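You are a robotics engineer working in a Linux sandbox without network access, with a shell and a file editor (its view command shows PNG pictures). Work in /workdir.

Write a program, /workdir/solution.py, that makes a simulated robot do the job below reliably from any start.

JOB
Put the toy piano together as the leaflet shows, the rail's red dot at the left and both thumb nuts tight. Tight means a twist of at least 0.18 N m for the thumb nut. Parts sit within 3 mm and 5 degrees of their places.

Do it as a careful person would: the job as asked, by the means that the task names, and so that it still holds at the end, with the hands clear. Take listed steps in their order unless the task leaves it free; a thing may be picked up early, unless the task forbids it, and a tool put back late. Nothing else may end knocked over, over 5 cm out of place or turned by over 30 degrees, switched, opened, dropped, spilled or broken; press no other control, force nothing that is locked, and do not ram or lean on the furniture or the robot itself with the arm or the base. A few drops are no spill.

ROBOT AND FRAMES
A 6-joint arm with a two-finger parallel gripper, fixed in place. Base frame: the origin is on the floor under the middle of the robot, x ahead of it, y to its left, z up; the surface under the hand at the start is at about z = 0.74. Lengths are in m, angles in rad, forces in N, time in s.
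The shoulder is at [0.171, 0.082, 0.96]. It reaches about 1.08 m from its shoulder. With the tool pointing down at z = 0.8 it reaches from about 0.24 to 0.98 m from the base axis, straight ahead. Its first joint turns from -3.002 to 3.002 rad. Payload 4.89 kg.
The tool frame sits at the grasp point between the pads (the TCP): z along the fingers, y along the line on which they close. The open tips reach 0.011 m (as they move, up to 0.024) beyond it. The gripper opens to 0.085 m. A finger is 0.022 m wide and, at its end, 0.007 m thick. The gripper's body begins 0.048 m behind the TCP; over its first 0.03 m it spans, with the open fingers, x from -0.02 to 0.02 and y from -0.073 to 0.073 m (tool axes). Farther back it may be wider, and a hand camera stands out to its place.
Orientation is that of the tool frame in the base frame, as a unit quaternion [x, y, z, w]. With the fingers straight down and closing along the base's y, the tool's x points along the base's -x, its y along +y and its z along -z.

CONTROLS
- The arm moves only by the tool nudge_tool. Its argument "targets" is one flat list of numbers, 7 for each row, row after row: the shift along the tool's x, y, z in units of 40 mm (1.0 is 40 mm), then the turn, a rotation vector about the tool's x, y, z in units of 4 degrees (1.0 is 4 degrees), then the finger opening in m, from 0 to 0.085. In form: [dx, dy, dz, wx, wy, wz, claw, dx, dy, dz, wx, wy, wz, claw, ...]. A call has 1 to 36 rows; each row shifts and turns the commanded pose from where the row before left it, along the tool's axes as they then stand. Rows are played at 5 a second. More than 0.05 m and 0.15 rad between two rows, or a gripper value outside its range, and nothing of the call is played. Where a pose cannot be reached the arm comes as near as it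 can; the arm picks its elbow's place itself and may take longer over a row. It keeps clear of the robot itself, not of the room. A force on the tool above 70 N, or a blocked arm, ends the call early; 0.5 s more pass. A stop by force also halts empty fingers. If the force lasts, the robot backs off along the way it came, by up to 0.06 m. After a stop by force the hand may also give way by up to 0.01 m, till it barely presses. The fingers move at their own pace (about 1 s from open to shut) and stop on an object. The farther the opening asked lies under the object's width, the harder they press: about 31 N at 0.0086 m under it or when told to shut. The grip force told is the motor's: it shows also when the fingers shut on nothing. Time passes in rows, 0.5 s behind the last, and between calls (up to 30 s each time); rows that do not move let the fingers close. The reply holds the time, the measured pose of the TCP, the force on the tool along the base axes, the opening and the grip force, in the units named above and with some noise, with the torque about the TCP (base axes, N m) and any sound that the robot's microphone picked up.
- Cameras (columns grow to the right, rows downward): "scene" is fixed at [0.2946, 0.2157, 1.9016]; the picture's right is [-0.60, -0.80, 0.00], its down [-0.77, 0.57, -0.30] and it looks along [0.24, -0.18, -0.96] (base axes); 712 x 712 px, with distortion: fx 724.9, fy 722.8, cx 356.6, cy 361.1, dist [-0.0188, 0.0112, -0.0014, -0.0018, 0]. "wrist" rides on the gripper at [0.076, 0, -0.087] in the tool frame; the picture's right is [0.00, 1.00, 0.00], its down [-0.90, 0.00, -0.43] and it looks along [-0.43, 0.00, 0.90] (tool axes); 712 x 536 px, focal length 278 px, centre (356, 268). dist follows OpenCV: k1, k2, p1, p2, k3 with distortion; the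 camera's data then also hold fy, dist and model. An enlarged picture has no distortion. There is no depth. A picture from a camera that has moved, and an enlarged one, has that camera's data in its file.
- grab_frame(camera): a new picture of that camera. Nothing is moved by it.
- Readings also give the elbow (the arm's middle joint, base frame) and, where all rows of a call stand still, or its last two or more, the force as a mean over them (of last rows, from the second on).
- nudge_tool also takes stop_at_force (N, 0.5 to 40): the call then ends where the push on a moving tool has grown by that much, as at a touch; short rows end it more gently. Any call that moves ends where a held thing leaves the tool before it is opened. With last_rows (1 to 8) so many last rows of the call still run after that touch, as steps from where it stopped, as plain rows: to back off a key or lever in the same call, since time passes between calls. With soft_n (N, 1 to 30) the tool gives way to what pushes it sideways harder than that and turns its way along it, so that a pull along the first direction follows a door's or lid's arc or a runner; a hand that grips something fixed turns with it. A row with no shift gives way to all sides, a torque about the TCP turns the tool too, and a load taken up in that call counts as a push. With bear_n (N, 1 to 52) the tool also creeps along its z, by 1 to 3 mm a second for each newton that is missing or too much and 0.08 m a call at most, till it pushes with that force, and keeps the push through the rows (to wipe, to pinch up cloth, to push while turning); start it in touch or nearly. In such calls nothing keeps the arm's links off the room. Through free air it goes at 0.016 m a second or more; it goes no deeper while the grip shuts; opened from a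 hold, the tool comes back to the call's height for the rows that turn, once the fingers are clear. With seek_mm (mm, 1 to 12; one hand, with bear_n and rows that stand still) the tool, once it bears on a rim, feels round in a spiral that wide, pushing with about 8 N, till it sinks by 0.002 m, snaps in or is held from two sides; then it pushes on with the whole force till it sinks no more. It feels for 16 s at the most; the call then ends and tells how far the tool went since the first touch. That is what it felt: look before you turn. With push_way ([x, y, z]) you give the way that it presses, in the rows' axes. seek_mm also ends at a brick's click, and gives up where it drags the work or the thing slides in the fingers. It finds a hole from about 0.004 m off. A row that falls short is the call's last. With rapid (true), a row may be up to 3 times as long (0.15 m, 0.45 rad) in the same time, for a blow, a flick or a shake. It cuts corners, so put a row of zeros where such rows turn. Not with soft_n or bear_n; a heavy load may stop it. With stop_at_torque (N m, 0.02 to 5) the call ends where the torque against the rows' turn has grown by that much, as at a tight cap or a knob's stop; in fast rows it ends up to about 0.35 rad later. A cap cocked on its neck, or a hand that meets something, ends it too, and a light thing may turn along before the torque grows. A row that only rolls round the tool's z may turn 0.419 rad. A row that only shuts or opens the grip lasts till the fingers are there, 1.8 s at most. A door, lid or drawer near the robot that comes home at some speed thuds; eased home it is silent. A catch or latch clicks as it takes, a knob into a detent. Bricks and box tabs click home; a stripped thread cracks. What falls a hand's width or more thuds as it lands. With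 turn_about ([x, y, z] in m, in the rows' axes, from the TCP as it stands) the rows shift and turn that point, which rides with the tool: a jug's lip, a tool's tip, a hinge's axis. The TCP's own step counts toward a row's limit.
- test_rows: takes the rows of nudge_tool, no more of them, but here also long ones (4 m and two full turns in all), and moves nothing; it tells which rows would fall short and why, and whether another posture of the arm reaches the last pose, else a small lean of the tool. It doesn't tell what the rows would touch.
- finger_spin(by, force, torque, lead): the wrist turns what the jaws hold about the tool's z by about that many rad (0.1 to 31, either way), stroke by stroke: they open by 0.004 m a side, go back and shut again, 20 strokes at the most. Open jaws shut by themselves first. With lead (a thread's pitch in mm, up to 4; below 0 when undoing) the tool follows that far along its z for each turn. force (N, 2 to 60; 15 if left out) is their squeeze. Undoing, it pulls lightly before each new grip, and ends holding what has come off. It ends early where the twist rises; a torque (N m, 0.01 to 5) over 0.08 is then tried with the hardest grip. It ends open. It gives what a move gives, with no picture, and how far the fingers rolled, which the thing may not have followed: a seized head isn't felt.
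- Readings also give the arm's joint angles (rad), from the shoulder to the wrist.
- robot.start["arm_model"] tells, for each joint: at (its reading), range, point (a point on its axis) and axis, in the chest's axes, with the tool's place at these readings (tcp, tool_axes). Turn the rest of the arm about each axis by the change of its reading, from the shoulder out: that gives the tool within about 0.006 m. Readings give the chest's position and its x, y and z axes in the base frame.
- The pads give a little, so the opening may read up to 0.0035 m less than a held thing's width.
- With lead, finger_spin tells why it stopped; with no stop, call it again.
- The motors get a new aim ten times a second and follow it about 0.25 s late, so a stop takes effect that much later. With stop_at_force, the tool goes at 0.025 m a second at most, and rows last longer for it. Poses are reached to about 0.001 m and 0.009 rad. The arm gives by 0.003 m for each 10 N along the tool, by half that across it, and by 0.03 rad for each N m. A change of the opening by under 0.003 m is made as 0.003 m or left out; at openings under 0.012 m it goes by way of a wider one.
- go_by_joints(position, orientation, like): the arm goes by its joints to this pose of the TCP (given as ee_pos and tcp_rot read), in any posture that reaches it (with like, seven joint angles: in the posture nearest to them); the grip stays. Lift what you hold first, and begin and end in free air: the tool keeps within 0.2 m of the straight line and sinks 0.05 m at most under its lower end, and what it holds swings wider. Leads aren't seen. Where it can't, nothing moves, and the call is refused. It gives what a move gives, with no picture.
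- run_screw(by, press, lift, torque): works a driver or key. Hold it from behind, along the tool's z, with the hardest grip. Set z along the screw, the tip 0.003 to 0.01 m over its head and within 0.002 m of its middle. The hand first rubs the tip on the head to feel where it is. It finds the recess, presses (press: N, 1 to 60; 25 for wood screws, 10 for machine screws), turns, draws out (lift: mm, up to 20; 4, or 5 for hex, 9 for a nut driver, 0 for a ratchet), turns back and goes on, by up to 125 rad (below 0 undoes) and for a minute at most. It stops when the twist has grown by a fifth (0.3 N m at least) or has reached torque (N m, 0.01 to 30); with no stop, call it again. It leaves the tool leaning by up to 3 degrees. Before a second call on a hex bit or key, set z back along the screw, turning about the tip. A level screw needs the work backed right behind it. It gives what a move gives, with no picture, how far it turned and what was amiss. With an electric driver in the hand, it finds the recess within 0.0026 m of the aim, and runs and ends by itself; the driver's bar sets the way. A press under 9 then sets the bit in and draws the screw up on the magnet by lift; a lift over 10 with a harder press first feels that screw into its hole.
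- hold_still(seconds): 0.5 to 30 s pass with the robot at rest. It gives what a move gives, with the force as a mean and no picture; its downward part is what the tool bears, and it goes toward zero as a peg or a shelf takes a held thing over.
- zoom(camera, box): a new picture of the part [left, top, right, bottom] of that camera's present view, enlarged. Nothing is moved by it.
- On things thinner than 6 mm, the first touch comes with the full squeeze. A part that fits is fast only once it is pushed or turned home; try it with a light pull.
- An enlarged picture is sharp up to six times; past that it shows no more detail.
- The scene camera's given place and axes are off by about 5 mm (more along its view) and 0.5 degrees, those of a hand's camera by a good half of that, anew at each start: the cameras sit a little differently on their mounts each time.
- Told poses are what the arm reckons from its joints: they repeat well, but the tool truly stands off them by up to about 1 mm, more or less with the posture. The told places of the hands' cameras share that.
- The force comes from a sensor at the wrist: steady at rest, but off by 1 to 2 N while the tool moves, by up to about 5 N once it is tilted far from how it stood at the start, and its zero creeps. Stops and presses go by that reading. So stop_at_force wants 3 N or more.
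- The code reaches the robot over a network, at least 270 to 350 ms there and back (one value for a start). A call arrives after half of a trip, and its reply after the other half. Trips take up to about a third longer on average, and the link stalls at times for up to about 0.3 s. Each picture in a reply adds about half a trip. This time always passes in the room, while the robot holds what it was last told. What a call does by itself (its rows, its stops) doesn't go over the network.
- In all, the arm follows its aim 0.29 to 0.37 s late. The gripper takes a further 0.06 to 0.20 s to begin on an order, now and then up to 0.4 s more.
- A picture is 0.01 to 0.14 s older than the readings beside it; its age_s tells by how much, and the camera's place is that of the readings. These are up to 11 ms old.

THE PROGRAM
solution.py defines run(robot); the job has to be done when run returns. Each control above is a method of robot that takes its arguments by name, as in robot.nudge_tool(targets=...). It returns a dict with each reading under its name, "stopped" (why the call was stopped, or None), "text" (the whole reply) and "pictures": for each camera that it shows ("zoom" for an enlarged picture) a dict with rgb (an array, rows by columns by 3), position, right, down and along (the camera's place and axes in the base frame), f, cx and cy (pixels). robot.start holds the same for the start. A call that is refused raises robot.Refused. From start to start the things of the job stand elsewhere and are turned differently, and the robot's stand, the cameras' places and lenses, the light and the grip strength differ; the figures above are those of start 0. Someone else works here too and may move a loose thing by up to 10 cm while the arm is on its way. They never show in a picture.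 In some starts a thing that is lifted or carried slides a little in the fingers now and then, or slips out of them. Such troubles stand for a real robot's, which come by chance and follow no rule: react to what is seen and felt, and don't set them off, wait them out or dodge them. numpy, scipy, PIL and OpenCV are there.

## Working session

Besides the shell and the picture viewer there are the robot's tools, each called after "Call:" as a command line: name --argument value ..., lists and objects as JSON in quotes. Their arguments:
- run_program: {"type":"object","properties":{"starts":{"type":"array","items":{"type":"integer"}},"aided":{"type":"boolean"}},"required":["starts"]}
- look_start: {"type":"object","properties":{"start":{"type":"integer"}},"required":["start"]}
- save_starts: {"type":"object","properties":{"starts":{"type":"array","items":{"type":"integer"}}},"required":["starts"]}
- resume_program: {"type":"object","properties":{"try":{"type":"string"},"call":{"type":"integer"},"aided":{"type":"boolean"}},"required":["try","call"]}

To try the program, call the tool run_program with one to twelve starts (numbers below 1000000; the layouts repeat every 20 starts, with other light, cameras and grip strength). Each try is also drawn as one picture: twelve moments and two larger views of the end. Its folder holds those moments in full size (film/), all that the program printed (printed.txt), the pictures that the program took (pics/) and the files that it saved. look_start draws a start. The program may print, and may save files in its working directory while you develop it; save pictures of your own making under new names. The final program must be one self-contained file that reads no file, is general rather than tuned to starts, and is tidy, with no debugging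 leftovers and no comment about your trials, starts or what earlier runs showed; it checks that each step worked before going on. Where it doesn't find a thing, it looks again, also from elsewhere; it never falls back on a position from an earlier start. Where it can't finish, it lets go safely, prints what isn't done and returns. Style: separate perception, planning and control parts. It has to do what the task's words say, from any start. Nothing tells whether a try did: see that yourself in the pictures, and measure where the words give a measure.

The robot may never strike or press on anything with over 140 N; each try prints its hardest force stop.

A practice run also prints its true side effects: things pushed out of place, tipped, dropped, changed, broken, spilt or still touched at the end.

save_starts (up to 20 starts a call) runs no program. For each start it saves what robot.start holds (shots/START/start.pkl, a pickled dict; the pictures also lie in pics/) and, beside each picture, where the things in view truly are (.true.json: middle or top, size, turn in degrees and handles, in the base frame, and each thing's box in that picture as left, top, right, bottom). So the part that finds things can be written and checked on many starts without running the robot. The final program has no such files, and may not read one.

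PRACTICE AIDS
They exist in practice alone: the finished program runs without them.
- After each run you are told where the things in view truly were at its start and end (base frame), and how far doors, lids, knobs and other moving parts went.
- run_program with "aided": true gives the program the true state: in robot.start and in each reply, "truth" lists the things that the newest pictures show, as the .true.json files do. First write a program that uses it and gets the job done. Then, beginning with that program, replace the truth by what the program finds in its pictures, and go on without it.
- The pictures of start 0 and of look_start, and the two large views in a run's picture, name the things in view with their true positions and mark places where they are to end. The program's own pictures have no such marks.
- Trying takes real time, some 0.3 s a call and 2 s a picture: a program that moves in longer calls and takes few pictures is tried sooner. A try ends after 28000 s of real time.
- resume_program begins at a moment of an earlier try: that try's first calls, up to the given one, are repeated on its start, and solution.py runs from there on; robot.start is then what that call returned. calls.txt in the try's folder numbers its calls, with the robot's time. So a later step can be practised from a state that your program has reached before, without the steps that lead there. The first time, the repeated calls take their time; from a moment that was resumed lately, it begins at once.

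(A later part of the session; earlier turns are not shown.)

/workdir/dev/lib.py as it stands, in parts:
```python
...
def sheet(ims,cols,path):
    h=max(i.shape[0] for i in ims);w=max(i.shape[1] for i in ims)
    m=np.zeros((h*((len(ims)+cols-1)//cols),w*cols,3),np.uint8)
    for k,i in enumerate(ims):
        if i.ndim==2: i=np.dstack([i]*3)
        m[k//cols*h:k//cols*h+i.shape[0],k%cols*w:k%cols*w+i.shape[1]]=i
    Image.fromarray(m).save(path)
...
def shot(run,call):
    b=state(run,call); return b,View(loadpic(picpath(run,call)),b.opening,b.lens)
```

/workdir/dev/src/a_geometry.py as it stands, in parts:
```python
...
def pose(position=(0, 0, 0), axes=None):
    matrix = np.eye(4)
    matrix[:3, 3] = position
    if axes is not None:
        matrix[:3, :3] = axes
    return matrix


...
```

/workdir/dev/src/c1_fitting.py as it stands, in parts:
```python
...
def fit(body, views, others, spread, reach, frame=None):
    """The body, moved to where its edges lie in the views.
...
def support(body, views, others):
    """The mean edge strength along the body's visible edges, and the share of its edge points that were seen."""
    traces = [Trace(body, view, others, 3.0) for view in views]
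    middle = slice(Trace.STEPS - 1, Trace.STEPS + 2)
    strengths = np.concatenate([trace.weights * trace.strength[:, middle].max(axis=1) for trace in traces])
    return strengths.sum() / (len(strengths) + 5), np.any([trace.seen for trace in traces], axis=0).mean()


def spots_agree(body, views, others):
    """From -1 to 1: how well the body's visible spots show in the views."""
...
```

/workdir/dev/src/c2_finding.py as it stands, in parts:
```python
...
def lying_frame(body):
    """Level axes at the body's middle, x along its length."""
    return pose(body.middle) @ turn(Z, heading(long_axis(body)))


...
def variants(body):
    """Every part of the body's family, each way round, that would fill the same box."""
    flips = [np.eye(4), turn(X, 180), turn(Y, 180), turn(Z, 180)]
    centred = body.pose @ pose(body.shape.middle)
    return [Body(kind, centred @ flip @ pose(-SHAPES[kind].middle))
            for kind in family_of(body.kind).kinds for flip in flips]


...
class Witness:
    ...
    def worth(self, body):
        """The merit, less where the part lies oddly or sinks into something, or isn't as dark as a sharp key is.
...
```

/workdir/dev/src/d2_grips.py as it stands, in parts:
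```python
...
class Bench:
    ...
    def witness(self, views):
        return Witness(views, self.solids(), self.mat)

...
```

Call:
run_program --starts '[450,451,452,453,454,457,458,459,460,461,462,463]'

```text
start 450: the program ran to its end; ended at 1156 s after 493 calls; force stops 0; side effects: none; picture: runs/040_start450/film.png
truly, at the start (base frame, m): toy piano case middle [0.624, -0.07, 0.819], turned -90.0 degrees; right-notched piano key middle [0.559, -0.288, 0.757], turned -88.0 degrees; twin-notched piano key middle [0.559, 0.096, 0.757], turned -92.0 degrees; left-notched piano key middle [0.559, 0.254, 0.757], turned -88.0 degrees; right-notched piano key middle [0.559, 0.148, 0.757], turned -92.0 degrees; twin-notched piano key middle [0.559, -0.394, 0.757], turned -88.0 degrees; twin-notched piano key middle [0.559, 0.202, 0.757], turned -92.0 degrees; left-notched piano key middle [0.559, -0.235, 0.757], turned -88.0 degrees; plain piano key middle [0.559, -0.34, 0.757], turned -92.0 degrees; sharp piano key middle [0.589, 0.336, 0.763], turned -117.0 degrees; sharp piano key middle [0.433, 0.277, 0.754], turned -176.0 degrees; sharp piano key middle [0.459, 0.359, 0.759], turned 119.0 degrees; sharp piano key middle [0.445, -0.432, 0.754], turned 100.0 degrees; sharp piano key middle [0.504, -0.502, 0.763], turned -56.0 degrees; key rail middle [0.67, -0.35, 0.756], turned -90.0 degrees; music rest middle [0.674, 0.17, 0.787], turned -90.0 degrees
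truly, at the end (base frame, m): toy piano case middle [0.623, -0.07, 0.819], turned -90.0 degrees; right-notched piano key middle [0.588, -0.057, 0.773], turned -90.0 degrees; twin-notched piano key middle [0.589, -0.011, 0.773], turned -90.0 degrees; left-notched piano key middle [0.588, -0.128, 0.773], turned -90.0 degrees; right-notched piano key middle [0.588, 0.012, 0.773], turned -90.0 degrees; twin-notched piano key middle [0.588, -0.105, 0.773], turned -90.0 degrees; twin-notched piano key middle [0.588, -0.081, 0.773], turned -90.0 degrees; left-notched piano key middle [0.589, -0.034, 0.773], turned -90.0 degrees; plain piano key middle [0.588, -0.152, 0.773], turned -91.0 degrees; sharp piano key middle [0.61, -0.022, 0.779], turned -90.0 degrees; sharp piano key middle [0.611, 0.001, 0.779], turned -90.0 degrees; sharp piano key middle [0.61, -0.116, 0.779], turned -90.0 degrees; sharp piano key middle [0.611, -0.069, 0.779], turned -90.0 degrees; sharp piano key middle [0.611, -0.093, 0.779], turned -90.0 degrees; key rail middle [0.635, -0.07, 0.79], turned -90.0 degrees; music rest middle [0.697, -0.069, 0.915], turned -90.0 degrees
The piano is put together.

start 451: the program ran to its end; ended at 1024 s after 466 calls; force stops 0; side effects: none; picture: runs/040_start451/film.png
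truly, at the start (base frame, m): toy piano case middle [0.774, -0.07, 0.819], turned -90.0 degrees; right-notched piano key middle [0.709, -0.288, 0.757], turned -88.0 degrees; twin-notched piano key middle [0.709, 0.096, 0.757], turned -92.0 degrees; left-notched piano key middle [0.709, 0.254, 0.757], turned -88.0 degrees; right-notched piano key middle [0.69, 0.14, 0.757], turned -93.0 degrees; twin-notched piano key middle [0.562, -0.356, 0.748], turned 177.0 degrees; twin-notched piano key middle [0.709, 0.202, 0.757], turned -92.0 degrees; left-notched piano key middle [0.709, -0.235, 0.757], turned -88.0 degrees; plain piano key middle [0.709, -0.34, 0.757], turned -92.0 degrees; sharp piano key middle [0.571, 0.241, 0.754], turned 17.0 degrees; sharp piano key middle [0.709, 0.337, 0.763], turned -91.0 degrees; sharp piano key middle [0.709, 0.376, 0.763], turned -89.0 degrees; sharp piano key middle [0.692, -0.412, 0.763], turned 24.0 degrees; sharp piano key middle [0.709, -0.482, 0.763], turned -89.0 degrees; key rail middle [0.82, -0.35, 0.756], turned -90.0 degrees; music rest middle [0.824, 0.17, 0.787], turned -90.0 degrees
truly, at the end (base frame, m): toy piano case middle [0.774, -0.071, 0.819], turned -90.0 degrees; right-notched piano key middle [0.739, -0.059, 0.773], turned -90.0 degrees; twin-notched piano key middle [0.738, -0.012, 0.773], turned -90.0 degrees; left-notched piano key middle [0.739, -0.13, 0.773], turned -90.0 degrees; right-notched piano key middle [0.738, 0.011, 0.773], turned -90.0 degrees; twin-notched piano key middle [0.739, -0.106, 0.773], turned -90.0 degrees; twin-notched piano key middle [0.739, -0.082, 0.773], turned -90.0 degrees; left-notched piano key middle [0.738, -0.035, 0.773], turned -90.0 degrees; plain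 piano key middle [0.739, -0.153, 0.773], turned -90.0 degrees; sharp piano key middle [0.76, 0.0, 0.779], turned -90.0 degrees; sharp piano key middle [0.761, -0.023, 0.779], turned -90.0 degrees; sharp piano key middle [0.762, -0.118, 0.779], turned -89.0 degrees; sharp piano key middle [0.761, -0.071, 0.779], turned -90.0 degrees; sharp piano key middle [0.761, -0.094, 0.779], turned -89.0 degrees; key rail middle [0.787, -0.071, 0.79], turned -90.0 degrees; music rest middle [0.848, -0.071, 0.915], turned -90.0 degrees
Setback (white key 2): the twin-notched key has been moved
The piano is put together.

start 452: the program ran to its end; ended at 1355 s after 618 calls; force stops 0; side effects: none; picture: runs/040_start452/film.png
truly, at the start (base frame, m): toy piano case middle [0.498, -0.526, 0.819], turned -135.0 degrees; right-notched piano key middle [0.253, -0.746, 0.757], turned 48.0 degrees; twin-notched piano key middle [0.569, -0.363, 0.757], turned -137.0 degrees; left-notched piano key middle [0.681, -0.251, 0.757], turned -133.0 degrees; right-notched piano key middle [0.607, -0.325, 0.757], turned -137.0 degrees; twin-notched piano key middle [0.15, -0.632, 0.754], turned 45.0 degrees; twin-notched piano key middle [0.644, -0.288, 0.757], turned -137.0 degrees; left-notched piano key middle [0.279, -0.555, 0.757], turned -141.0 degrees; plain piano key middle [0.261, -0.671, 0.757], turned -137.0 degrees; sharp piano key middle [0.729, -0.244, 0.763], turned 49.0 degrees; sharp piano key middle [0.649, -0.147, 0.759], turned 59.0 degrees; sharp piano key middle [0.786, -0.181, 0.763], turned -22.0 degrees; sharp piano key middle [0.191, -0.742, 0.763], turned -136.0 degrees; sharp piano key middle [0.038, -0.698, 0.754], turned 148.0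 degrees; key rail middle [0.191, -0.859, 0.756], turned -65.0 degrees; music rest middle [0.703, -0.391, 0.787], turned -135.0 degrees
truly, at the end (base frame, m): toy piano case middle [0.498, -0.525, 0.819], turned -135.0 degrees; right-notched piano key middle [0.482, -0.492, 0.773], turned -135.0 degrees; twin-notched piano key middle [0.515, -0.459, 0.773], turned -135.0 degrees; left-notched piano key middle [0.432, -0.542, 0.773], turned -135.0 degrees; right-notched piano key middle [0.532, -0.443, 0.773], turned -135.0 degrees; twin-notched piano key middle [0.449, -0.526, 0.773], turned -135.0 degrees; twin-notched piano key middle [0.465, -0.509, 0.773], turned -135.0 degrees; left-notched piano key middle [0.498, -0.476, 0.773], turned -135.0 degrees; plain piano key middle [0.415, -0.558, 0.773], turned -135.0 degrees; sharp piano key middle [0.539, -0.467, 0.779], turned -135.0 degrees; sharp piano key middle [0.522, -0.483, 0.779], turned -136.0 degrees; sharp piano key middle [0.456, -0.549, 0.779], turned -136.0 degrees; sharp piano key middle [0.489, -0.517, 0.779], turned -135.0 degrees; sharp piano key middle [0.472, -0.533, 0.779], turned -135.0 degrees; key rail middle [0.508, -0.534, 0.79], turned -135.0 degrees; music rest middle [0.55, -0.578, 0.915], turned -135.0 degrees
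Setback (sharp key 4): the sharp key doesn't go in
The piano is put together.

start 453: the program ran to its end; ended at 1085 s after 491 calls; force stops 0; side effects: none; picture: runs/040_start453/film.png
truly, at the start (base frame, m): toy piano case middle [0.427, -0.526, 0.819], turned -135.0 degrees; right-notched piano key middle [0.227, -0.635, 0.757], turned -133.0 degrees; twin-notched piano key middle [0.498, -0.363, 0.757], turned -137.0 degrees; left-notched piano key middle [0.481, -0.155, 0.748], turned -71.0 degrees; right-notched piano key middle [0.536, -0.325, 0.757], turned -137.0 degrees; twin-notched piano key middle [0.152, -0.71, 0.757], turned -133.0 degrees; twin-notched piano key middle [0.573, -0.288, 0.757], turned -137.0 degrees; left-notched piano key middle [0.264, -0.597, 0.757], turned -133.0 degrees; plain piano key middle [0.19, -0.671, 0.757], turned -137.0 degrees; sharp piano key middle [0.662, -0.281, 0.763], turned -91.0 degrees; sharp piano key middle [0.669, -0.192, 0.763], turned -136.0 degrees; sharp piano key middle [0.697, -0.165, 0.763], turned -134.0 degrees; sharp piano key middle [0.12, -0.742, 0.763], turned -136.0 degrees; sharp piano key middle [0.016, -0.635, 0.754], turned 112.0 degrees; key rail middle [0.267, -0.835, 0.756], turned 43.0 degrees; music rest middle [0.632, -0.391, 0.787], turned -135.0 degrees
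truly, at the end (base frame, m): toy piano case middle [0.427, -0.526, 0.819], turned -135.0 degrees; right-notched piano key middle [0.411, -0.492, 0.773], turned -135.0 degrees; twin-notched piano key middle [0.444, -0.459, 0.773], turned -135.0 degrees; left-notched piano key middle [0.36, -0.542, 0.773], turned -135.0 degrees; right-notched piano key middle [0.46, -0.443, 0.773], turned -135.0 degrees; twin-notched piano key middle [0.377, -0.526, 0.773], turned -135.0 degrees; twin-notched piano key middle [0.394, -0.509, 0.773], turned -135.0 degrees; left-notched piano key middle [0.427, -0.476, 0.773], turned -135.0 degrees; plain piano key middle [0.344, -0.558, 0.773], turned -135.0 degrees; sharp piano key middle [0.468, -0.467, 0.779], turned -135.0 degrees; sharp piano key middle [0.451, -0.484, 0.779], turned -135.0 degrees; sharp piano key middle [0.384, -0.55, 0.779], turned -135.0 degrees; sharp piano key middle [0.418, -0.516, 0.779], turned -135.0 degrees; sharp piano key middle [0.401, -0.533, 0.779], turned -135.0 degrees; key rail middle [0.437, -0.534, 0.79], turned -135.0 degrees; music rest middle [0.479, -0.578, 0.915], turned -135.0 degrees
The piano is put together.

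start 454: the program ran to its end; ended at 1171 s after 506 calls; force stops 0; side effects: none; picture: runs/040_start454/film.png
truly, at the start (base frame, m): toy piano case middle [0.624, 0.13, 0.819], turned -90.0 degrees; right-notched piano key middle [0.516, -0.088, 0.757], turned 93.0 degrees; twin-notched piano key middle [0.559, 0.296, 0.757], turned -92.0 degrees; left-notched piano key middle [0.559, 0.454, 0.757], turned -88.0 degrees; right-notched piano key middle [0.559, 0.349, 0.757], turned -92.0 degrees; twin-notched piano key middle [0.559, -0.194, 0.757], turned -88.0 degrees; twin-notched piano key middle [0.436, 0.468, 0.748], turned -167.0 degrees; left-notched piano key middle [0.559, -0.035, 0.757], turned -88.0 degrees; plain piano key middle [0.559, -0.14, 0.757], turned -92.0 degrees; sharp piano key middle [0.559, 0.498, 0.763], turned -89.0 degrees; sharp piano key middle [0.559, 0.537, 0.763], turned -91.0 degrees; sharp piano key middle [0.559, 0.576, 0.763], turned -89.0 degrees; sharp piano key middle [0.414, -0.301, 0.754], turned -98.0 degrees; sharp piano key middle [0.431, -0.187, 0.754], turned 131.0 degrees; key rail middle [0.686, -0.246, 0.756], turned -83.0 degrees; music rest middle [0.674, 0.37, 0.787], turned -90.0 degrees
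truly, at the end (base frame, m): toy piano case middle [0.623, 0.131, 0.819], turned -90.0 degrees; right-notched piano key middle [0.588, 0.143, 0.773], turned -90.0 degrees; twin-notched piano key middle [0.588, 0.19, 0.773], turned -90.0 degrees; left-notched piano key middle [0.588, 0.072, 0.773], turned -90.0 degrees; right-notched piano key middle [0.588, 0.213, 0.773], turned -90.0 degrees; twin-notched piano key middle [0.588, 0.095, 0.773], turned -90.0 degrees; twin-notched piano key middle [0.588, 0.119, 0.773], turned -90.0 degrees; left-notched piano key middle [0.588, 0.166, 0.773], turned -91.0 degrees; plain piano key middle [0.588, 0.049, 0.773], turned -91.0 degrees; sharp piano key middle [0.61, 0.201, 0.779], turned -90.0 degrees; sharp piano key middle [0.61, 0.178, 0.779], turned -90.0 degrees; sharp piano key middle [0.61, 0.084, 0.779], turned -90.0 degrees; sharp piano key middle [0.61, 0.107, 0.779], turned -90.0 degrees; sharp piano key middle [0.61, 0.131, 0.779], turned -90.0 degrees; key rail middle [0.636, 0.131, 0.79], turned -90.0 degrees; music rest middle [0.697, 0.131, 0.915], turned -90.0 degrees
Setback (white key 5): the twin-notched key has been moved
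Setback (right thumb nut): the thumb nut isn't where it was
The piano is put together.

start 457: the program ran to its end; ended at 2489 s after 874 calls; force stops 0; side effects: none; picture: runs/040_start457/film.png
truly, at the start (base frame, m): toy piano case middle [0.462, -0.561, 0.819], turned -135.0 degrees; right-notched piano key middle [0.262, -0.67, 0.757], turned -133.0 degrees; twin-notched piano key middle [0.534, -0.398, 0.757], turned -137.0 degrees; left-notched piano key middle [0.645, -0.287, 0.757], turned -133.0 degrees; right-notched piano key middle [0.571, -0.361, 0.757], turned -137.0 degrees; twin-notched piano key middle [0.187, -0.745, 0.757], turned -133.0 degrees; twin-notched piano key middle [0.609, -0.323, 0.757], turned -137.0 degrees; left-notched piano key middle [0.299, -0.633, 0.757], turned -133.0 degrees; plain piano key middle [0.225, -0.707, 0.757], turned -137.0 degrees; sharp piano key middle [0.677, -0.255, 0.763], turned -134.0 degrees; sharp piano key middle [0.666, -0.184, 0.763], turned -125.0 degrees; sharp piano key middle [0.574, -0.21, 0.754], turned 143.0 degrees; sharp piano key middle [0.168, -0.779, 0.763], turned 49.0 degrees; sharp piano key middle [0.125, -0.807, 0.763], turned -134.0 degrees; key rail middle [0.288, -0.845, 0.756], turned 69.0 degrees; music rest middle [0.668, -0.427, 0.787], turned -135.0 degrees
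truly, at the end (base frame, m): toy piano case middle [0.463, -0.561, 0.819], turned -135.0 degrees; right-notched piano key middle [0.446, -0.528, 0.773], turned -135.0 degrees; twin-notched piano key middle [0.413, -0.561, 0.773], turned -135.0 degrees; left-notched piano key middle [0.396, -0.577, 0.773], turned -135.0 degrees; right-notched piano key middle [0.496, -0.478, 0.773], turned -135.0 degrees; twin-notched piano key middle [0.429, -0.545, 0.773], turned -135.0 degrees; twin-notched piano key middle [0.479, -0.495, 0.773], turned -135.0 degrees; left-notched piano key middle [0.463, -0.511, 0.773], turned -135.0 degrees; plain piano key middle [0.38, -0.594, 0.773], turned -135.0 degrees; sharp piano key middle [0.503, -0.502, 0.779], turned -135.0 degrees; sharp piano key middle [0.421, -0.586, 0.779], turned -135.0 degrees; sharp piano key middle [0.487, -0.519, 0.779], turned -135.0 degrees; sharp piano key middle [0.454, -0.552, 0.779], turned -136.0 degrees; sharp piano key middle [0.437, -0.568, 0.779], turned -135.0 degrees; key rail middle [0.472, -0.569, 0.79], turned -135.0 degrees; music rest middle [0.514, -0.613, 0.915], turned -135.0 degrees
Setback (white key 2): the part slipped out of the fingers
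Setback (rail): there is no rail that can be taken
Setback (rail): there is no rail that can be taken
Setback (rail): there is no rail that can be taken
Setback (rail): there is no rail that can be taken
Setback (right thumb nut): the part slipped out of the fingers
Setback (music rest): the part slipped out of the fingers
The piano is put together.

start 458: the program ran to its end; ended at 1372 s after 581 calls; force stops 0; side effects: none; picture: runs/040_start458/film.png
truly, at the start (base frame, m): toy piano case middle [0.531, -0.498, 0.819], turned -136.0 degrees; right-notched piano key middle [0.33, -0.604, 0.757], turned -134.0 degrees; twin-notched piano key middle [0.604, -0.335, 0.757], turned -138.0 degrees; left-notched piano key middle [0.717, -0.225, 0.757], turned -134.0 degrees; right-notched piano key middle [0.642, -0.298, 0.757], turned -138.0 degrees; twin-notched piano key middle [0.209, -0.643, 0.757], turned -128.0 degrees; twin-notched piano key middle [0.68, -0.261, 0.757], turned -138.0 degrees; left-notched piano key middle [0.367, -0.567, 0.757], turned -134.0 degrees; plain piano key middle [0.292, -0.64, 0.757], turned -138.0 degrees; sharp piano key middle [0.809, -0.219, 0.763], turned -149.0 degrees; sharp piano key middle [0.713, -0.096, 0.759], turned 86.0 degrees; sharp piano key middle [0.805, -0.139, 0.763], turned -135.0 degrees; sharp piano key middle [0.118, -0.545, 0.754], turned 132.0 degrees; sharp piano key middle [0.22, -0.763, 0.763], turned 11.0 degrees; key rail middle [0.291, -0.835, 0.756], turned -134.0 degrees; music rest middle [0.738, -0.366, 0.787], turned -136.0 degrees
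truly, at the end (base frame, m): toy piano case middle [0.531, -0.497, 0.819], turned -136.0 degrees; right-notched piano key middle [0.515, -0.464, 0.773], turned -136.0 degrees; twin-notched piano key middle [0.549, -0.431, 0.773], turned -136.0 degrees; left-notched piano key middle [0.465, -0.514, 0.773], turned -136.0 degrees; right-notched piano key middle [0.566, -0.415, 0.773], turned -135.0 degrees; twin-notched piano key middle [0.482, -0.497, 0.773], turned -136.0 degrees; twin-notched piano key middle [0.499, -0.481, 0.773], turned -136.0 degrees; left-notched piano key middle [0.532, -0.447, 0.773], turned -135.0 degrees; plain piano key middle [0.448, -0.53, 0.773], turned -135.0 degrees; sharp piano key middle [0.573, -0.439, 0.779], turned -136.0 degrees; sharp piano key middle [0.556, -0.455, 0.779], turned -136.0 degrees; sharp piano key middle [0.488, -0.521, 0.779], turned -136.0 degrees; sharp piano key middle [0.506, -0.505, 0.779], turned -136.0 degrees; sharp piano key middle [0.522, -0.488, 0.779], turned -136.0 degrees; key rail middle [0.541, -0.507, 0.79], turned -136.0 degrees; music rest middle [0.583, -0.551, 0.915], turned -136.0 degrees
The piano is put together.

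start 459: the program ran to its end; ended at 1235 s after 546 calls; force stops 0; side effects: none; picture: runs/040_start459/film.png
truly, at the start (base frame, m): toy piano case middle [0.539, -0.562, 0.819], turned -135.0 degrees; right-notched piano key middle [0.339, -0.672, 0.757], turned -133.0 degrees; twin-notched piano key middle [0.61, -0.399, 0.757], turned -137.0 degrees; left-notched piano key middle [0.721, -0.287, 0.757], turned -133.0 degrees; right-notched piano key middle [0.647, -0.362, 0.757], turned -137.0 degrees; twin-notched piano key middle [0.264, -0.747, 0.757], turned -133.0 degrees; twin-notched piano key middle [0.685, -0.324, 0.757], turned -137.0 degrees; left-notched piano key middle [0.376, -0.634, 0.757], turned -133.0 degrees; plain piano key middle [0.083, -0.626, 0.748], turned -86.0 degrees; sharp piano key middle [0.688, -0.161, 0.754], turned 158.0 degrees; sharp piano key middle [0.78, -0.228, 0.763], turned -136.0 degrees; sharp piano key middle [0.808, -0.2, 0.763], turned -134.0 degrees; sharp piano key middle [0.216, -0.649, 0.754], turned -32.0 degrees; sharp piano key middle [0.197, -0.859, 0.763], turned -160.0 degrees; key rail middle [0.36, -0.85, 0.756], turned -123.0 degrees; music rest middle [0.744, -0.428, 0.787], turned -135.0 degrees
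truly, at the end (base frame, m): toy piano case middle [0.539, -0.562, 0.819], turned -135.0 degrees; right-notched piano key middle [0.523, -0.529, 0.773], turned -135.0 degrees; twin-notched piano key middle [0.556, -0.496, 0.773], turned -135.0 degrees; left-notched piano key middle [0.473, -0.579, 0.773], turned -135.0 degrees; right-notched piano key middle [0.573, -0.479, 0.773], turned -135.0 degrees; twin-notched piano key middle [0.49, -0.563, 0.773], turned -135.0 degrees; twin-notched piano key middle [0.507, -0.546, 0.773], turned -135.0 degrees; left-notched piano key middle [0.54, -0.513, 0.773], turned -135.0 degrees; plain piano key middle [0.456, -0.596, 0.773], turned -135.0 degrees; sharp piano key middle [0.53, -0.553, 0.779], turned -135.0 degrees; sharp piano key middle [0.58, -0.503, 0.779], turned -135.0 degrees; sharp piano key middle [0.497, -0.586, 0.779], turned -134.0 degrees; sharp piano key middle [0.563, -0.52, 0.779], turned -135.0 degrees; sharp piano key middle [0.514, -0.569, 0.779], turned -135.0 degrees; key rail middle [0.549, -0.571, 0.79], turned -135.0 degrees; music rest middle [0.592, -0.614, 0.915], turned -135.0 degrees
Setback (right thumb nut): there is no thumb nut that can be taken
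The piano is put together.

start 460: the program ran to its end; ended at 1151 s after 507 calls; force stops 0; side effects: none; picture: runs/040_start460/film.png
truly, at the start (base frame, m): toy piano case middle [0.629, 0.025, 0.819], turned -90.0 degrees; right-notched piano key middle [0.565, -0.194, 0.757], turned -88.0 degrees; twin-notched piano key middle [0.563, 0.19, 0.757], turned -92.0 degrees; left-notched piano key middle [0.562, 0.348, 0.757], turned -88.0 degrees; right-notched piano key middle [0.563, 0.243, 0.757], turned -92.0 degrees; twin-notched piano key middle [0.566, -0.3, 0.757], turned -88.0 degrees; twin-notched piano key middle [0.562, 0.296, 0.757], turned -92.0 degrees; left-notched piano key middle [0.565, -0.141, 0.757], turned -88.0 degrees; plain piano key middle [0.565, -0.246, 0.757], turned -92.0 degrees; sharp piano key middle [0.395, 0.413, 0.754], turned 124.0 degrees; sharp piano key middle [0.588, 0.41, 0.763], turned 94.0 degrees; sharp piano key middle [0.562, 0.471, 0.763], turned -89.0 degrees; sharp piano key middle [0.389, -0.266, 0.754], turned -145.0 degrees; sharp piano key middle [0.531, -0.4, 0.763], turned -77.0 degrees; key rail middle [0.689, -0.303, 0.756], turned -84.0 degrees; music rest middle [0.678, 0.265, 0.787], turned -90.0 degrees
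truly, at the end (base frame, m): toy piano case middle [0.629, 0.025, 0.819], turned -90.0 degrees; right-notched piano key middle [0.594, 0.037, 0.773], turned -90.0 degrees; twin-notched piano key middle [0.594, 0.084, 0.773], turned -90.0 degrees; left-notched piano key middle [0.594, -0.034, 0.773], turned -90.0 degrees; right-notched piano key middle [0.594, 0.108, 0.773], turned -90.0 degrees; twin-notched piano key middle [0.594, -0.01, 0.773], turned -90.0 degrees; twin-notched piano key middle [0.594, 0.014, 0.773], turned -90.0 degrees; left-notched piano key middle [0.594, 0.061, 0.773], turned -90.0 degrees; plain piano key middle [0.594, -0.057, 0.773], turned -90.0 degrees; sharp piano key middle [0.615, -0.022, 0.779], turned -89.0 degrees; sharp piano key middle [0.615, 0.096, 0.779], turned -90.0 degrees; sharp piano key middle [0.616, 0.072, 0.779], turned -90.0 degrees; sharp piano key middle [0.616, 0.025, 0.779], turned -90.0 degrees; sharp piano key middle [0.616, 0.002, 0.779], turned -90.0 degrees; key rail middle [0.642, 0.026, 0.79], turned -90.0 degrees; music rest middle [0.703, 0.025, 0.915], turned -90.0 degrees
Setback (white key 8): the part slipped out of the fingers
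The piano is put together.

start 461: the program ran to its end; ended at 1199 s after 562 calls; force stops 0; side effects: none; picture: runs/040_start461/film.png
truly, at the start (base frame, m): toy piano case middle [0.498, -0.526, 0.819], turned -135.0 degrees; right-notched piano key middle [0.299, -0.618, 0.757], turned 63.0 degrees; twin-notched piano key middle [0.569, -0.363, 0.757], turned -137.0 degrees; left-notched piano key middle [0.681, -0.251, 0.757], turned -133.0 degrees; right-notched piano key middle [0.607, -0.325, 0.757], turned -137.0 degrees; twin-notched piano key middle [0.113, -0.564, 0.748], turned -62.0 degrees; twin-notched piano key middle [0.644, -0.288, 0.757], turned -137.0 degrees; left-notched piano key middle [0.344, -0.585, 0.757], turned 45.0 degrees; plain piano key middle [0.261, -0.671, 0.757], turned -137.0 degrees; sharp piano key middle [0.758, -0.199, 0.763], turned -125.0 degrees; sharp piano key middle [0.584, -0.164, 0.754], turned -18.0 degrees; sharp piano key middle [0.659, -0.08, 0.754], turned 148.0 degrees; sharp piano key middle [0.237, -0.734, 0.763], turned -13.0 degrees; sharp piano key middle [0.169, -0.815, 0.763], turned 49.0 degrees; key rail middle [0.333, -0.756, 0.756], turned -135.0 degrees; music rest middle [0.703, -0.391, 0.787], turned -135.0 degrees
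truly, at the end (base frame, m): toy piano case middle [0.499, -0.526, 0.819], turned -135.0 degrees; right-notched piano key middle [0.482, -0.492, 0.773], turned -136.0 degrees; twin-notched piano key middle [0.516, -0.46, 0.773], turned -135.0 degrees; left-notched piano key middle [0.432, -0.542, 0.773], turned -135.0 degrees; right-notched piano key middle [0.532, -0.443, 0.773], turned -136.0 degrees; twin-notched piano key middle [0.449, -0.526, 0.773], turned -135.0 degrees; twin-notched piano key middle [0.465, -0.509, 0.773], turned -135.0 degrees; left-notched piano key middle [0.499, -0.476, 0.773], turned -135.0 degrees; plain piano key middle [0.416, -0.559, 0.773], turned -135.0 degrees; sharp piano key middle [0.523, -0.484, 0.779], turned -135.0 degrees; sharp piano key middle [0.539, -0.467, 0.779], turned -135.0 degrees; sharp piano key middle [0.456, -0.55, 0.779], turned -135.0 degrees; sharp piano key middle [0.49, -0.517, 0.779], turned -135.0 degrees; sharp piano key middle [0.473, -0.534, 0.779], turned -135.0 degrees; key rail middle [0.509, -0.535, 0.79], turned -135.0 degrees; music rest middle [0.551, -0.578, 0.915], turned -135.0 degrees
Setback (white key 8): the part slipped out of the fingers
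Setback (sharp key 2): the part slipped out of the fingers
Setback (rail): the rail has been moved
The piano is put together.

start 462: the program ran to its end; ended at 1163 s after 516 calls; force stops 0; side effects: none; picture: runs/040_start462/film.png
truly, at the start (base frame, m): toy piano case middle [0.462, -0.491, 0.819], turned -135.0 degrees; right-notched piano key middle [0.262, -0.599, 0.757], turned -133.0 degrees; twin-notched piano key middle [0.534, -0.328, 0.757], turned -137.0 degrees; left-notched piano key middle [0.645, -0.216, 0.757], turned -133.0 degrees; right-notched piano key middle [0.571, -0.29, 0.757], turned -137.0 degrees; twin-notched piano key middle [0.174, -0.713, 0.757], turned -60.0 degrees; twin-notched piano key middle [0.609, -0.253, 0.757], turned -137.0 degrees; left-notched piano key middle [0.299, -0.562, 0.757], turned -133.0 degrees; plain piano key middle [0.225, -0.636, 0.757], turned -137.0 degrees; sharp piano key middle [0.651, -0.148, 0.763], turned 41.0 degrees; sharp piano key middle [0.75, -0.192, 0.763], turned -61.0 degrees; sharp piano key middle [0.548, -0.112, 0.754], turned 175.0 degrees; sharp piano key middle [0.099, -0.571, 0.754], turned 157.0 degrees; sharp piano key middle [0.101, -0.683, 0.763], turned 177.0 degrees; key rail middle [0.297, -0.721, 0.756], turned -135.0 degrees; music rest middle [0.668, -0.356, 0.787], turned -135.0 degrees
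truly, at the end (base frame, m): toy piano case middle [0.462, -0.49, 0.819], turned -135.0 degrees; right-notched piano key middle [0.445, -0.457, 0.773], turned -135.0 degrees; twin-notched piano key middle [0.479, -0.424, 0.773], turned -135.0 degrees; left-notched piano key middle [0.395, -0.507, 0.773], turned -135.0 degrees; right-notched piano key middle [0.495, -0.407, 0.773], turned -135.0 degrees; twin-notched piano key middle [0.412, -0.49, 0.773], turned -135.0 degrees; twin-notched piano key middle [0.429, -0.474, 0.773], turned -135.0 degrees; left-notched piano key middle [0.462, -0.44, 0.773], turned -135.0 degrees; plain piano key middle [0.379, -0.524, 0.773], turned -135.0 degrees; sharp piano key middle [0.502, -0.431, 0.779], turned -135.0 degrees; sharp piano key middle [0.42, -0.514, 0.779], turned -135.0 degrees; sharp piano key middle [0.486, -0.448, 0.779], turned -135.0 degrees; sharp piano key middle [0.453, -0.481, 0.779], turned -135.0 degrees; sharp piano key middle [0.436, -0.498, 0.779], turned -135.0 degrees; key rail middle [0.471, -0.499, 0.79], turned -135.0 degrees; music rest middle [0.514, -0.543, 0.915], turned -135.0 degrees
Setback (white key 3): the left-notched key isn't where it was
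The piano is put together.

start 463: the program ran to its end; ended at 1472 s after 648 calls; force stops 0; side effects: none; picture: runs/040_start463/film.png
truly, at the start (base frame, m): toy piano case middle [0.624, 0.08, 0.819], turned -90.0 degrees; right-notched piano key middle [0.559, -0.138, 0.757], turned -88.0 degrees; twin-notched piano key middle [0.496, 0.238, 0.758], turned -85.0 degrees; left-notched piano key middle [0.559, 0.404, 0.757], turned -88.0 degrees; right-notched piano key middle [0.559, 0.299, 0.757], turned -92.0 degrees; twin-notched piano key middle [0.559, -0.244, 0.757], turned -88.0 degrees; twin-notched piano key middle [0.559, 0.352, 0.757], turned -92.0 degrees; left-notched piano key middle [0.559, -0.085, 0.757], turned -88.0 degrees; plain piano key middle [0.487, -0.342, 0.757], turned -97.0 degrees; sharp piano key middle [0.415, 0.507, 0.754], turned -161.0 degrees; sharp piano key middle [0.642, 0.539, 0.763], turned 44.0 degrees; sharp piano key middle [0.597, 0.469, 0.763], turned 117.0 degrees; sharp piano key middle [0.376, -0.197, 0.754], turned -175.0 degrees; sharp piano key middle [0.582, -0.362, 0.763], turned 164.0 degrees; key rail middle [0.67, -0.2, 0.756], turned -90.0 degrees; music rest middle [0.674, 0.32, 0.787], turned -90.0 degrees
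truly, at the end (base frame, m): toy piano case middle [0.624, 0.08, 0.819], turned -90.0 degrees; right-notched piano key middle [0.588, 0.092, 0.773], turned -90.0 degrees; twin-notched piano key middle [0.588, 0.138, 0.773], turned -90.0 degrees; left-notched piano key middle [0.588, 0.022, 0.773], turned -90.0 degrees; right-notched piano key middle [0.589, 0.162, 0.773], turned -90.0 degrees; twin-notched piano key middle [0.589, 0.045, 0.773], turned -90.0 degrees; twin-notched piano key middle [0.588, 0.068, 0.773], turned -90.0 degrees; left-notched piano key middle [0.588, 0.115, 0.773], turned -90.0 degrees; plain piano key middle [0.589, -0.002, 0.773], turned -90.0 degrees; sharp piano key middle [0.611, 0.08, 0.779], turned -89.0 degrees; sharp piano key middle [0.61, 0.15, 0.779], turned -90.0 degrees; sharp piano key middle [0.61, 0.057, 0.779], turned -90.0 degrees; sharp piano key middle [0.611, 0.127, 0.779], turned -90.0 degrees; sharp piano key middle [0.61, 0.033, 0.779], turned -90.0 degrees; key rail middle [0.636, 0.08, 0.79], turned -90.0 degrees; music rest middle [0.698, 0.08, 0.915], turned -90.0 degrees
Setback (white key 5): the twin-notched key has been moved
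Setback (sharp key 3): the part slipped out of the fingers
The piano is put together.
```

```bash
cd /workdir && ls runs | tail -13 && sed -n '/== rail/,/== left thumb/p' runs/040_start457/notes.txt | grep -v STOP | cut -c1-230; echo -----; sed -n '/== right thumb/,/== music/p' runs/040_start459/notes.txt | grep -v STOP | cut -c1-230; grep found runs/040_start459/notes.txt | cut -c1-230
```

```text
039_start456
040_start450
040_start451
040_start452
040_start453
040_start454
040_start457
040_start458
040_start459
040_start460
040_start461
040_start462
040_start463
346 == rail
348 seen rail 0.85 [0.7 0.4 -0.1 0.0 0.0 180.0] None 18.00
350 seen rail 0.98 [0.5 0.8 -0.2 -0.2 -0.0 180.0] None 18.00
352 seen rail 0.84 [0.2 0.4 13.8 -0.0 180.0 -0.0] None 18.00
354 seen rail 0.82 [-0.37 -0.28 0.01 0.01 -0.06 -0.08] [-1.0 0.0 -0.0] 18.00
357   still 0.82 0.28 [0.25 -0.10 -0.00 0.01 -0.18 0.02]
359 take False [0.2 -0.0 0.8 0.0 -0.3 0.0] 0.20 [0.3 1.1 0.6]
362   held 0.82 [-0.08 -0.29 0.02 -0.12 -0.20 0.01] [-1.1 0.9 -0.9]
364   down [-1.6 0.1 -0.7 -0.2 -0.1 0.0] [-0.5 0.8 -0.4]
367   lies rail 0.89 [-0.6 -0.2 13.8 -0.2 179.9 0.4]
367 SETBACK there is no rail that can be taken
374 piano 0.73 [0.03 0.00 -0.06 -0.00 -0.00 0.00]
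398 found 1 of 1 rail 0.78 [111.0 -201.0 110.0] [1.0 -0.0 -0.0]
408 found 1 of 1 rail 0.85 [111.0 -202.0 110.0] [1.0 -0.0 0.0]
408 SETBACK there is no rail that can be taken
415 piano 0.73 [0.04 0.03 -0.04 -0.00 0.00 -0.01]
439 found 1 of 1 rail 0.78 [111.0 -201.0 110.0] [1.0 -0.0 0.0]
439 found 1 of 1 thumb 0.71 [-385.0 73.0 7.0] [0.0 0.0 1.0]
449 found 1 of 1 rail 0.82 [111.0 -202.0 110.0] [1.0 -0.0 0.0]
449 SETBACK there is no rail that can be taken
456 piano 0.70 [0.01 -0.06 -0.13 -0.00 0.00 -0.01]
480 found 0 of 1
490 found 0 of 1
500 found 0 of 1
510 found 0 of 1
520 found 0 of 1
530 found 0 of 1
540 found 0 of 1
550 found 0 of 1
560 found 0 of 1
570 found 0 of 1
580 found 0 of 1
590 found 0 of 1
600 found 0 of 1
610 found 0 of 1
610 SETBACK there is no rail that can be taken
617 piano 0.72 [-0.08 0.14 0.05 -0.00 0.00 0.01]
641 found 1 of 1 rail 0.63 [50.0 -269.0 -2.0] [0.0 -0.0 1.0]
651 found 1 of 1 rail 0.96 [22.0 -308.0 -2.0] [-0.0 -0.0 1.0]
653 seen rail 0.80 [-0.02 0.44 0.28 0.01 -0.03 0.02] None 18.00
655   still 0.81 0.58 [-0.01 0.23 0.27 0.02 -0.08 -0.01]
657 take False [-0.40 -0.00 -0.07 -0.00 0.02 0.00] 0.20 [-0.4 0.1 1.0]
660   held 0.92 [-0.29 -0.30 -0.42 -0.01 -0.03 0.18] [-0.6 -1.2 0.0]
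660   case 0.77 0.20 [0.03 -0.28 0.00 -0.00 0.00 0.01]
668   low [-0.0 0.0 20.5 -0.1 0.7 19.8] [0.6 -1.5 2.1] [0.15 -0.06 -0.06]
669   held 0.93 [0.01 0.01 -0.05 0.01 0.04 0.05] [0.6 -1.5 2.1]
669   verify [20.6 20.1]
672   check 0.96 [-0.1 -0.4 1.1 1.2 -0.0 0.2]
672 == left thumb nut
-----
397 == right thumb nut
397 SETBACK there is no thumb nut that can be taken
404 piano 0.72 [-0.23 0.17 -0.09 0.00 -0.00 0.06]
428 found 1 of 1 thumb 0.76 [-443.0 117.0 4.0] [0.1 0.7 0.7]
438 found 1 of 1 thumb 0.75 [-442.0 118.0 0.0] [0.0 0.7 0.7]
440 seen thumb nut 0.78 [-0.3 1.1 -1.0 -0.1 -0.1 -0.1] [-0.0 -0.0 1.0] 18.00
442   still 0.65 0.27 [0.01 -0.11 -0.07 0.02 0.01 -0.01]
444 take False [-0.17 0.00 0.17 0.00 -0.02 0.00] 0.30 [-1.1 0.4 0.8]
448   held 0.77 [0.4 0.0 -0.8 -0.2 -1.2 0.4] [-3.1 -0.3 3.6]
450   down [0.9 0.2 -1.7 -0.2 0.1 0.1] [-2.1 -0.2 5.7]
453   lies thumb nut 0.82 [1.3 -0.4 -0.0 0.0 0.0 -0.6]
455 seen thumb nut 0.86 [-0.4 1.0 0.0 0.0 0.0 -0.8] None 18.00
458   still 0.80 0.34 [0.13 -0.22 0.00 0.04 0.02 -0.16]
460 take False [0.6 -0.0 0.1 -0.0 -0.1 -0.0] 0.00 [-0.20 0.00 0.00]
463   held 0.79 [0.33 0.00 0.10 -0.00 -0.06 0.00] [0.0 0.4 -0.6]
463   case 0.60 0.06 [-0.15 -0.05 0.01 -0.00 0.00 -0.00]
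467   low [0.3 -0.4 5.4] [0.20 -0.30 -0.10] [0.06 0.03 0.01]
468   held 0.82 [0.16 0.01 0.04 0.00 -0.07 0.00] [0.20 -0.30 -0.10]
468   verify [5.5]
473   strokes True 5.46 [0.6 -0.1 -5.4 -0.2 0.3 19.6] 25.50 [-0.30 0.40 -0.20] [1.0 -5.0 3.0]
476   strokes True 4.80 [0.4 -0.4 -4.4 0.2 0.2 20.2] 25.20 [-0.10 -0.50 -0.50] [7.0 2.0 4.0]
481   strokes True 4.13 [0.6 -0.1 -4.2 -0.1 0.1 20.0] 25.20 [0.50 -0.10 -0.30] [3.0 6.0 5.0]
486   strokes True 3.46 [0.6 -0.0 -3.0 0.3 -0.0 20.2] 25.50 [0.40 -0.30 -0.20] [6.0 4.0 4.0]
491   strokes True 2.80 [0.6 -0.4 -2.7 -0.3 -0.1 19.6] 25.90 [2.2 1.7 -0.4] [1.0 3.0 4.0]
494   strokes True 2.13 [0.7 -0.4 -2.5 -0.1 0.3 20.2] 25.50 [-1.6 2.5 0.1] [10.0 4.0 2.0]
499   strokes True 1.46 [0.6 -0.5 -1.3 0.0 -0.1 20.0] 25.20 [-0.1 -0.6 0.0] [11.0 1.0 5.0]
504   strokes True 0.80 [0.9 -0.1 -0.5 -0.3 0.1 19.8] 25.90 [-0.1 -0.2 -0.9] [6.0 -1.0 4.0]
507   strokes True 0.13 [0.2 -0.4 -0.5 0.0 0.3 19.9] 25.50 [-0.6 0.0 -0.6] [0.0 0.0 4.0]
510   strokes False -0.54 [0.1 -0.3 -0.2 0.2 -0.0 18.0] 25.90 [-0.10 -0.30 -0.30] [10.0 -11.0 -9.0]
523   twist 0.99 [0.0 0.0 13.0 17.0 20.0 21.0 22.0 21.0]
526   check 0.81 [-0.1 -0.6 -0.8 0.6 0.5 -3.5]
526 == music rest
36 found 1 of 1 rail 0.82 [330.0 75.0 8.0] [-0.0 0.0 1.0]
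36 found 8 of 8
36 found 5 of 5
36 found 1 of 2
36 found 1 of 1 music 0.86 [-240.0 50.0 39.0] [-0.0 -0.0 1.0]
60 found 0 of 1
428 found 1 of 1 thumb 0.76 [-443.0 117.0 4.0] [0.1 0.7 0.7]
438 found 1 of 1 thumb 0.75 [-442.0 118.0 0.0] [0.0 0.7 0.7]
```

```bash
cd /workdir && sed -n '/== sharp key 4/,/== sharp key 5/p' runs/040_start452/notes.txt | grep -v STOP | cut -c1-200; cat dev/summ.py
```

```text
278 == sharp key 4
280 seen sharp key 0.65 [0.43 0.22 -0.01 -0.00 -0.03 -0.25] None 18.00
282   still 0.70 0.46 [-0.14 -0.33 0.47 0.49 -0.03 -0.05]
284 take False [-0.10 -0.00 0.19 -0.00 0.07 -0.00] 0.10 [-0.1 1.1 0.6]
287   held 0.66 [-0.9 -0.3 0.2 0.2 0.2 -0.0] [0.2 1.4 -0.3]
287   case 0.67 0.24 [0.18 -0.03 -0.00 0.00 -0.00 0.03]
295   low [0.9 -0.9 17.3 1.0 -0.9 16.2] [0.2 1.2 -0.5] [-0.17 0.05 0.02]
297   held 0.59 [0.01 -0.01 0.01 -0.01 -0.00 -0.01] [0.2 1.2 -0.6]
297   case 0.61 0.23 [-0.15 -0.37 -0.01 -0.00 0.00 0.01]
300   low [-0.4 -0.5 14.8 -0.6 -0.5 15.7] [0.2 1.3 0.1] [-0.20 0.05 0.01]
301   push [15.0 15.4] [0.6 1.4 0.1]
303   held 0.63 [-0.02 -0.00 0.00 -0.01 -0.01 -0.00] [-0.6 1.6 -0.9]
303   case 0.65 0.22 [-0.11 0.22 -0.00 0.00 0.00 0.00]
306   low [0.1 0.2 16.0 0.3 0.2 15.2] [0.0 1.2 -0.2] [-0.16 0.03 0.01]
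308   held 0.60 [0.01 0.00 0.02 -0.01 0.01 -0.00] [0.0 1.1 -0.7]
308   case 0.66 0.22 [0.20 0.12 -0.00 0.00 0.00 0.00]
310   low [-0.2 -0.3 14.3 -0.3 -0.3 15.3] [-0.1 1.4 -0.3] [-0.20 0.00 0.02]
311   push [14.7 15.0] [-0.2 1.8 6.6]
313   held 0.60 [-0.00 0.00 0.01 -0.01 0.01 0.00] [0.0 0.9 -0.9]
313   case 0.64 0.21 [0.01 0.14 0.03 0.00 0.00 -0.02]
315   low [-0.1 -1.5 16.7 -0.2 -1.5 15.4] [-0.1 1.3 -0.2] [-0.20 0.03 0.02]
317   held 0.61 [-0.01 -0.00 0.01 -0.01 0.01 -0.00] [0.0 0.9 -1.1]
317   case 0.62 0.23 [0.04 -0.27 -0.00 -0.00 0.00 0.01]
325   low [0.1 0.6 14.8 0.3 0.6 15.5] [0.1 0.8 0.2] [-0.14 0.04 0.00]
326   push [14.7 14.9] [1.1 1.2 6.5]
328   held 0.63 [0.00 -0.00 0.01 -0.01 0.01 -0.00] [0.0 0.9 -0.5]
328   case 0.64 0.21 [0.00 0.13 0.00 0.00 0.00 -0.00]
332   low [-0.5 -0.7 16.6 -0.6 -0.7 15.5] [0.8 1.2 -0.3] [-0.17 0.14 0.01]
334   held 0.60 [-0.01 -0.00 0.01 -0.01 0.02 -0.00] [-0.1 1.0 -0.8]
334   case 0.63 0.23 [0.05 -0.27 -0.02 -0.00 0.00 -0.00]
336   low [0.5 -0.5 14.7 0.4 -0.4 15.6] [0.5 1.4 0.3] [-0.23 0.05 0.02]
337   push [14.8 14.7] [-0.1 1.5 7.0]
339   held 0.61 [-0.01 -0.00 0.01 -0.01 -0.01 -0.01] [0.3 1.4 -0.6]
339   case 0.65 0.21 [-0.22 0.17 -0.00 0.00 0.00 -0.00]
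342   low [-0.6 -0.2 16.8 -0.5 -0.2 15.4] [0.1 1.3 -0.4] [-0.18 0.04 -0.01]
344   held 0.62 [0.01 -0.00 0.02 -0.01 0.02 -0.00] [-0.3 1.5 -1.1]
344   case 0.64 0.23 [0.18 0.04 -0.01 0.00 0.00 -0.01]
346   low [0.0 -1.4 14.4 0.0 -1.4 15.6] [0.0 1.1 -0.1] [-0.16 0.01 0.02]
347   push [14.7 15.0] [0.1 0.9 -0.2]
349   held 0.61 [-0.03 -0.00 -0.00 -0.01 -0.04 -0.01] [-0.1 1.2 -0.9]
349   case 0.64 0.23 [-0.19 0.08 0.02 0.00 0.00 -0.01]
351   low [1.0 0.6 15.9 1.0 0.6 15.2] [-0.1 1.6 0.3] [-0.18 0.02 0.00]
353   held 0.60 [-0.03 0.00 0.00 -0.00 0.01 0.00] [-0.4 1.3 -0.9]
353   case 0.65 0.22 [0.07 -0.10 -0.01 0.00 0.00 0.02]
361   low [-0.6 0.5 14.4 -0.4 0.5 14.9] [0.1 0.9 0.0] [-0.14 0.05 0.04]
362   push [14.9 15.1] [-0.8 0.5 6.8]
364   held 0.62 [0.01 0.00 0.02 -0.01 0.05 0.01] [-0.2 1.3 -0.6]
364   case 0.67 0.21 [0.11 -0.11 -0.02 0.00 0.00 0.01]
366   low [0.5 -1.6 16.3 0.5 -1.6 15.2] [0.1 1.6 -0.3] [-0.22 0.03 0.01]
368   held 0.68 [1.3 0.0 -0.4 -0.7 -1.0 0.0] [0.2 1.2 -0.6]
368   case 0.63 0.23 [0.06 -0.15 -0.01 0.00 0.00 -0.00]
371   low [0.4 1.6 16.2 0.3 1.6 17.1] [-0.4 1.2 -0.1] [-0.20 -0.02 0.01]
373   held 0.64 [0.01 -0.00 0.00 -0.00 0.05 -0.01] [0.2 1.1 -1.1]
373   case 0.66 0.22 [-0.1 0.5 0.0 0.0 0.0 -0.0]
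375   low [-0.6 -1.4 16.0 -0.7 -1.3 15.2] [0.1 1.3 0.3] [-0.20 0.08 0.02]
377   held 0.64 [-0.04 0.00 -0.00 -0.00 -0.02 -0.01] [0.3 0.9 -1.0]
377   case 0.67 0.23 [-0.04 -0.44 -0.01 -0.00 0.00 0.01]
383   low [0.8 -0.0 16.1 0.8 0.0 16.9] [0.1 1.1 -0.1] [-0.17 0.06 0.01]
384 SETBACK the sharp key doesn't go in
389   down [-0.29 0.45 0.25 -0.12 0.03 0.05] [-0.1 1.4 0.0]
392   lies sharp key 0.79 [-0.26 0.42 -0.01 -0.01 0.08 -0.06]
408 piano 0.67 [-0.2 0.5 -0.1 -0.0 0.0 0.1]
420 seen sharp key 0.73 [0.1 0.2 -0.0 0.0 0.1 0.5] None 18.00
422   still 0.75 0.46 [-0.20 -0.11 0.01 0.00 0.04 -0.08]
424 take False [-0.04 -0.00 -0.35 0.00 -0.18 -0.00] 0.10 [0.0 1.2 -0.5]
427   held 0.63 [0.4 -0.2 -0.1 -0.4 -0.6 -0.1] [0.1 1.6 -0.4]
427   case 0.69 0.24 [0.02 -0.05 0.01 0.00 0.00 -0.02]
429   low [-0.1 -0.7 11.6 -0.0 -0.7 11.3] [0.6 0.8 -0.5] [-0.20 0.05 0.03]
430   held 0.56 [0.00 0.00 0.00 -0.00 -0.01 0.01] [0.6 0.8 -0.5]
430   verify [11.3 11.1]
433   check 0.66 [0.22 -0.29 0.32 0.46 0.22 -0.11]
433 == sharp key 5
import sys,glob,re,os
for d in sorted(glob.glob(f'/workdir/runs/{sys.argv[1]}*')):
    if not os.path.exists(d+'/notes.txt'): continue
    L=open(d+'/notes.txt').read().split('\n'); print('##',os.path.basename(d),open(d+'/printed.txt').read().strip().split('\n')[-1][:90])
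    step='';tries={};out=[]
    for l in L:
        m=re.match(r'(\d+) == (.*)',l)
        if m: step=m.group(2).replace('white key ','W').replace('sharp key ','S').replace(' thumb nut','').replace('music ',''); tries[step]=0
        if '  low' in l: tries[step]+=1
        if 'SETBACK' in l or 'SOUND' in l or 'again' in l and 'case again' not in l or 'STOP' in l and 'as much as was asked' not in l and 'torque' not in l and 'left the tool' not in l: out.append(f'   {step}: '+re.sub(' +',' ',l)[:120])
    print('  tries',' '.join(f'{k}:{v}' for k,v in tries.items() if v!=1))
    print('\n'.join(out[:int(sys.argv[2]) if len(sys.argv)>2 else 12]))
```

```bash
cd /workdir/dev && cat > /tmp/t457.py <<'E'
import sys; sys.path.insert(0,'/workdir/dev')
from lib import *
ims=[]
for call in (348,350,352,354):
    b,v=shot('040_start457',call)
    rail=[x for x in b.loose if x.kind=='rail'][0]; b.loose.remove(rail)
    w=b.witness([v])
    print(call,'belief',rail.pose[:3,0].round(2),rail.pose[2,:3].round(2),rail.worth)
    for var in variants(rail):
        f=fit(var,[v],w.others,np.array((2,2,.3,.5,.2,2)),7,lying_frame(var))
        print('   ',f.pose[:3,0].round(2),f.pose[2,2].round(2),'worth',round(w.worth(f),3),'support',np.round(support(f,[v],w.others),3),'spots',round(spots_agree(f,[v],w.others),2))
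    ims.append(v.rgb)
sheet(ims,2,'/tmp/s.png')
E
python3 /tmp/t457.py
```

```text
348 belief [0.37 0.93 0.  ] [ 0. -0.  1.] 0.7819307339652469
    [0.37 0.93 0.  ] 1.0 worth 0.783 support [0.81 0.58] spots -0.86
    [0.37 0.93 0.  ] -1.0 worth 0.845 support [0.84 0.38] spots 0.0
    [-0.37 -0.93 -0.  ] -1.0 worth 0.845 support [0.84 0.38] spots 0.0
    [-0.37 -0.93 -0.  ] 1.0 worth 0.852 support [0.81 0.58] spots 0.01
350 belief [-0.37 -0.93 -0.  ] [-0.  0.  1.] 0.8522873263816231
    [-0.37 -0.93  0.  ] 1.0 worth 0.831 support [0.87 0.58] spots -1.0
    [-0.37 -0.93  0.  ] -1.0 worth 0.869 support [0.87 0.38] spots 0.0
    [ 0.37  0.93 -0.  ] -1.0 worth 0.869 support [0.87 0.38] spots 0.0
    [ 0.37  0.93 -0.  ] 1.0 worth 0.974 support [0.87 0.58] spots 0.78
352 belief [ 0.37  0.93 -0.  ] [-0. -0.  1.] 0.9755889995820977
    [ 0.37  0.93 -0.  ] 1.0 worth 0.787 support [0.81 0.58] spots -0.81
    [ 0.37  0.93 -0.  ] -1.0 worth 0.84 support [0.84 0.38] spots 0.0
    [-0.37 -0.93  0.  ] -1.0 worth 0.84 support [0.84 0.38] spots 0.0
    [-0.37 -0.93  0.  ] 1.0 worth 0.836 support [0.81 0.58] spots -0.2
354 belief [-0.37 -0.93  0.  ] [ 0. -0. -1.] 0.8399453329185678
    [-0.37 -0.93 -0.  ] -1.0 worth 0.818 support [0.82 0.32] spots 0.0
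    [-0.37 -0.93 -0.  ] 1.0 worth 0.757 support [0.8  0.52] spots -1.0
    [0.37 0.93 0.  ] 1.0 worth 0.799 support [0.8  0.52] spots -0.47
    [0.37 0.93 0.  ] -1.0 worth 0.818 support [0.82 0.32] spots 0.0
```

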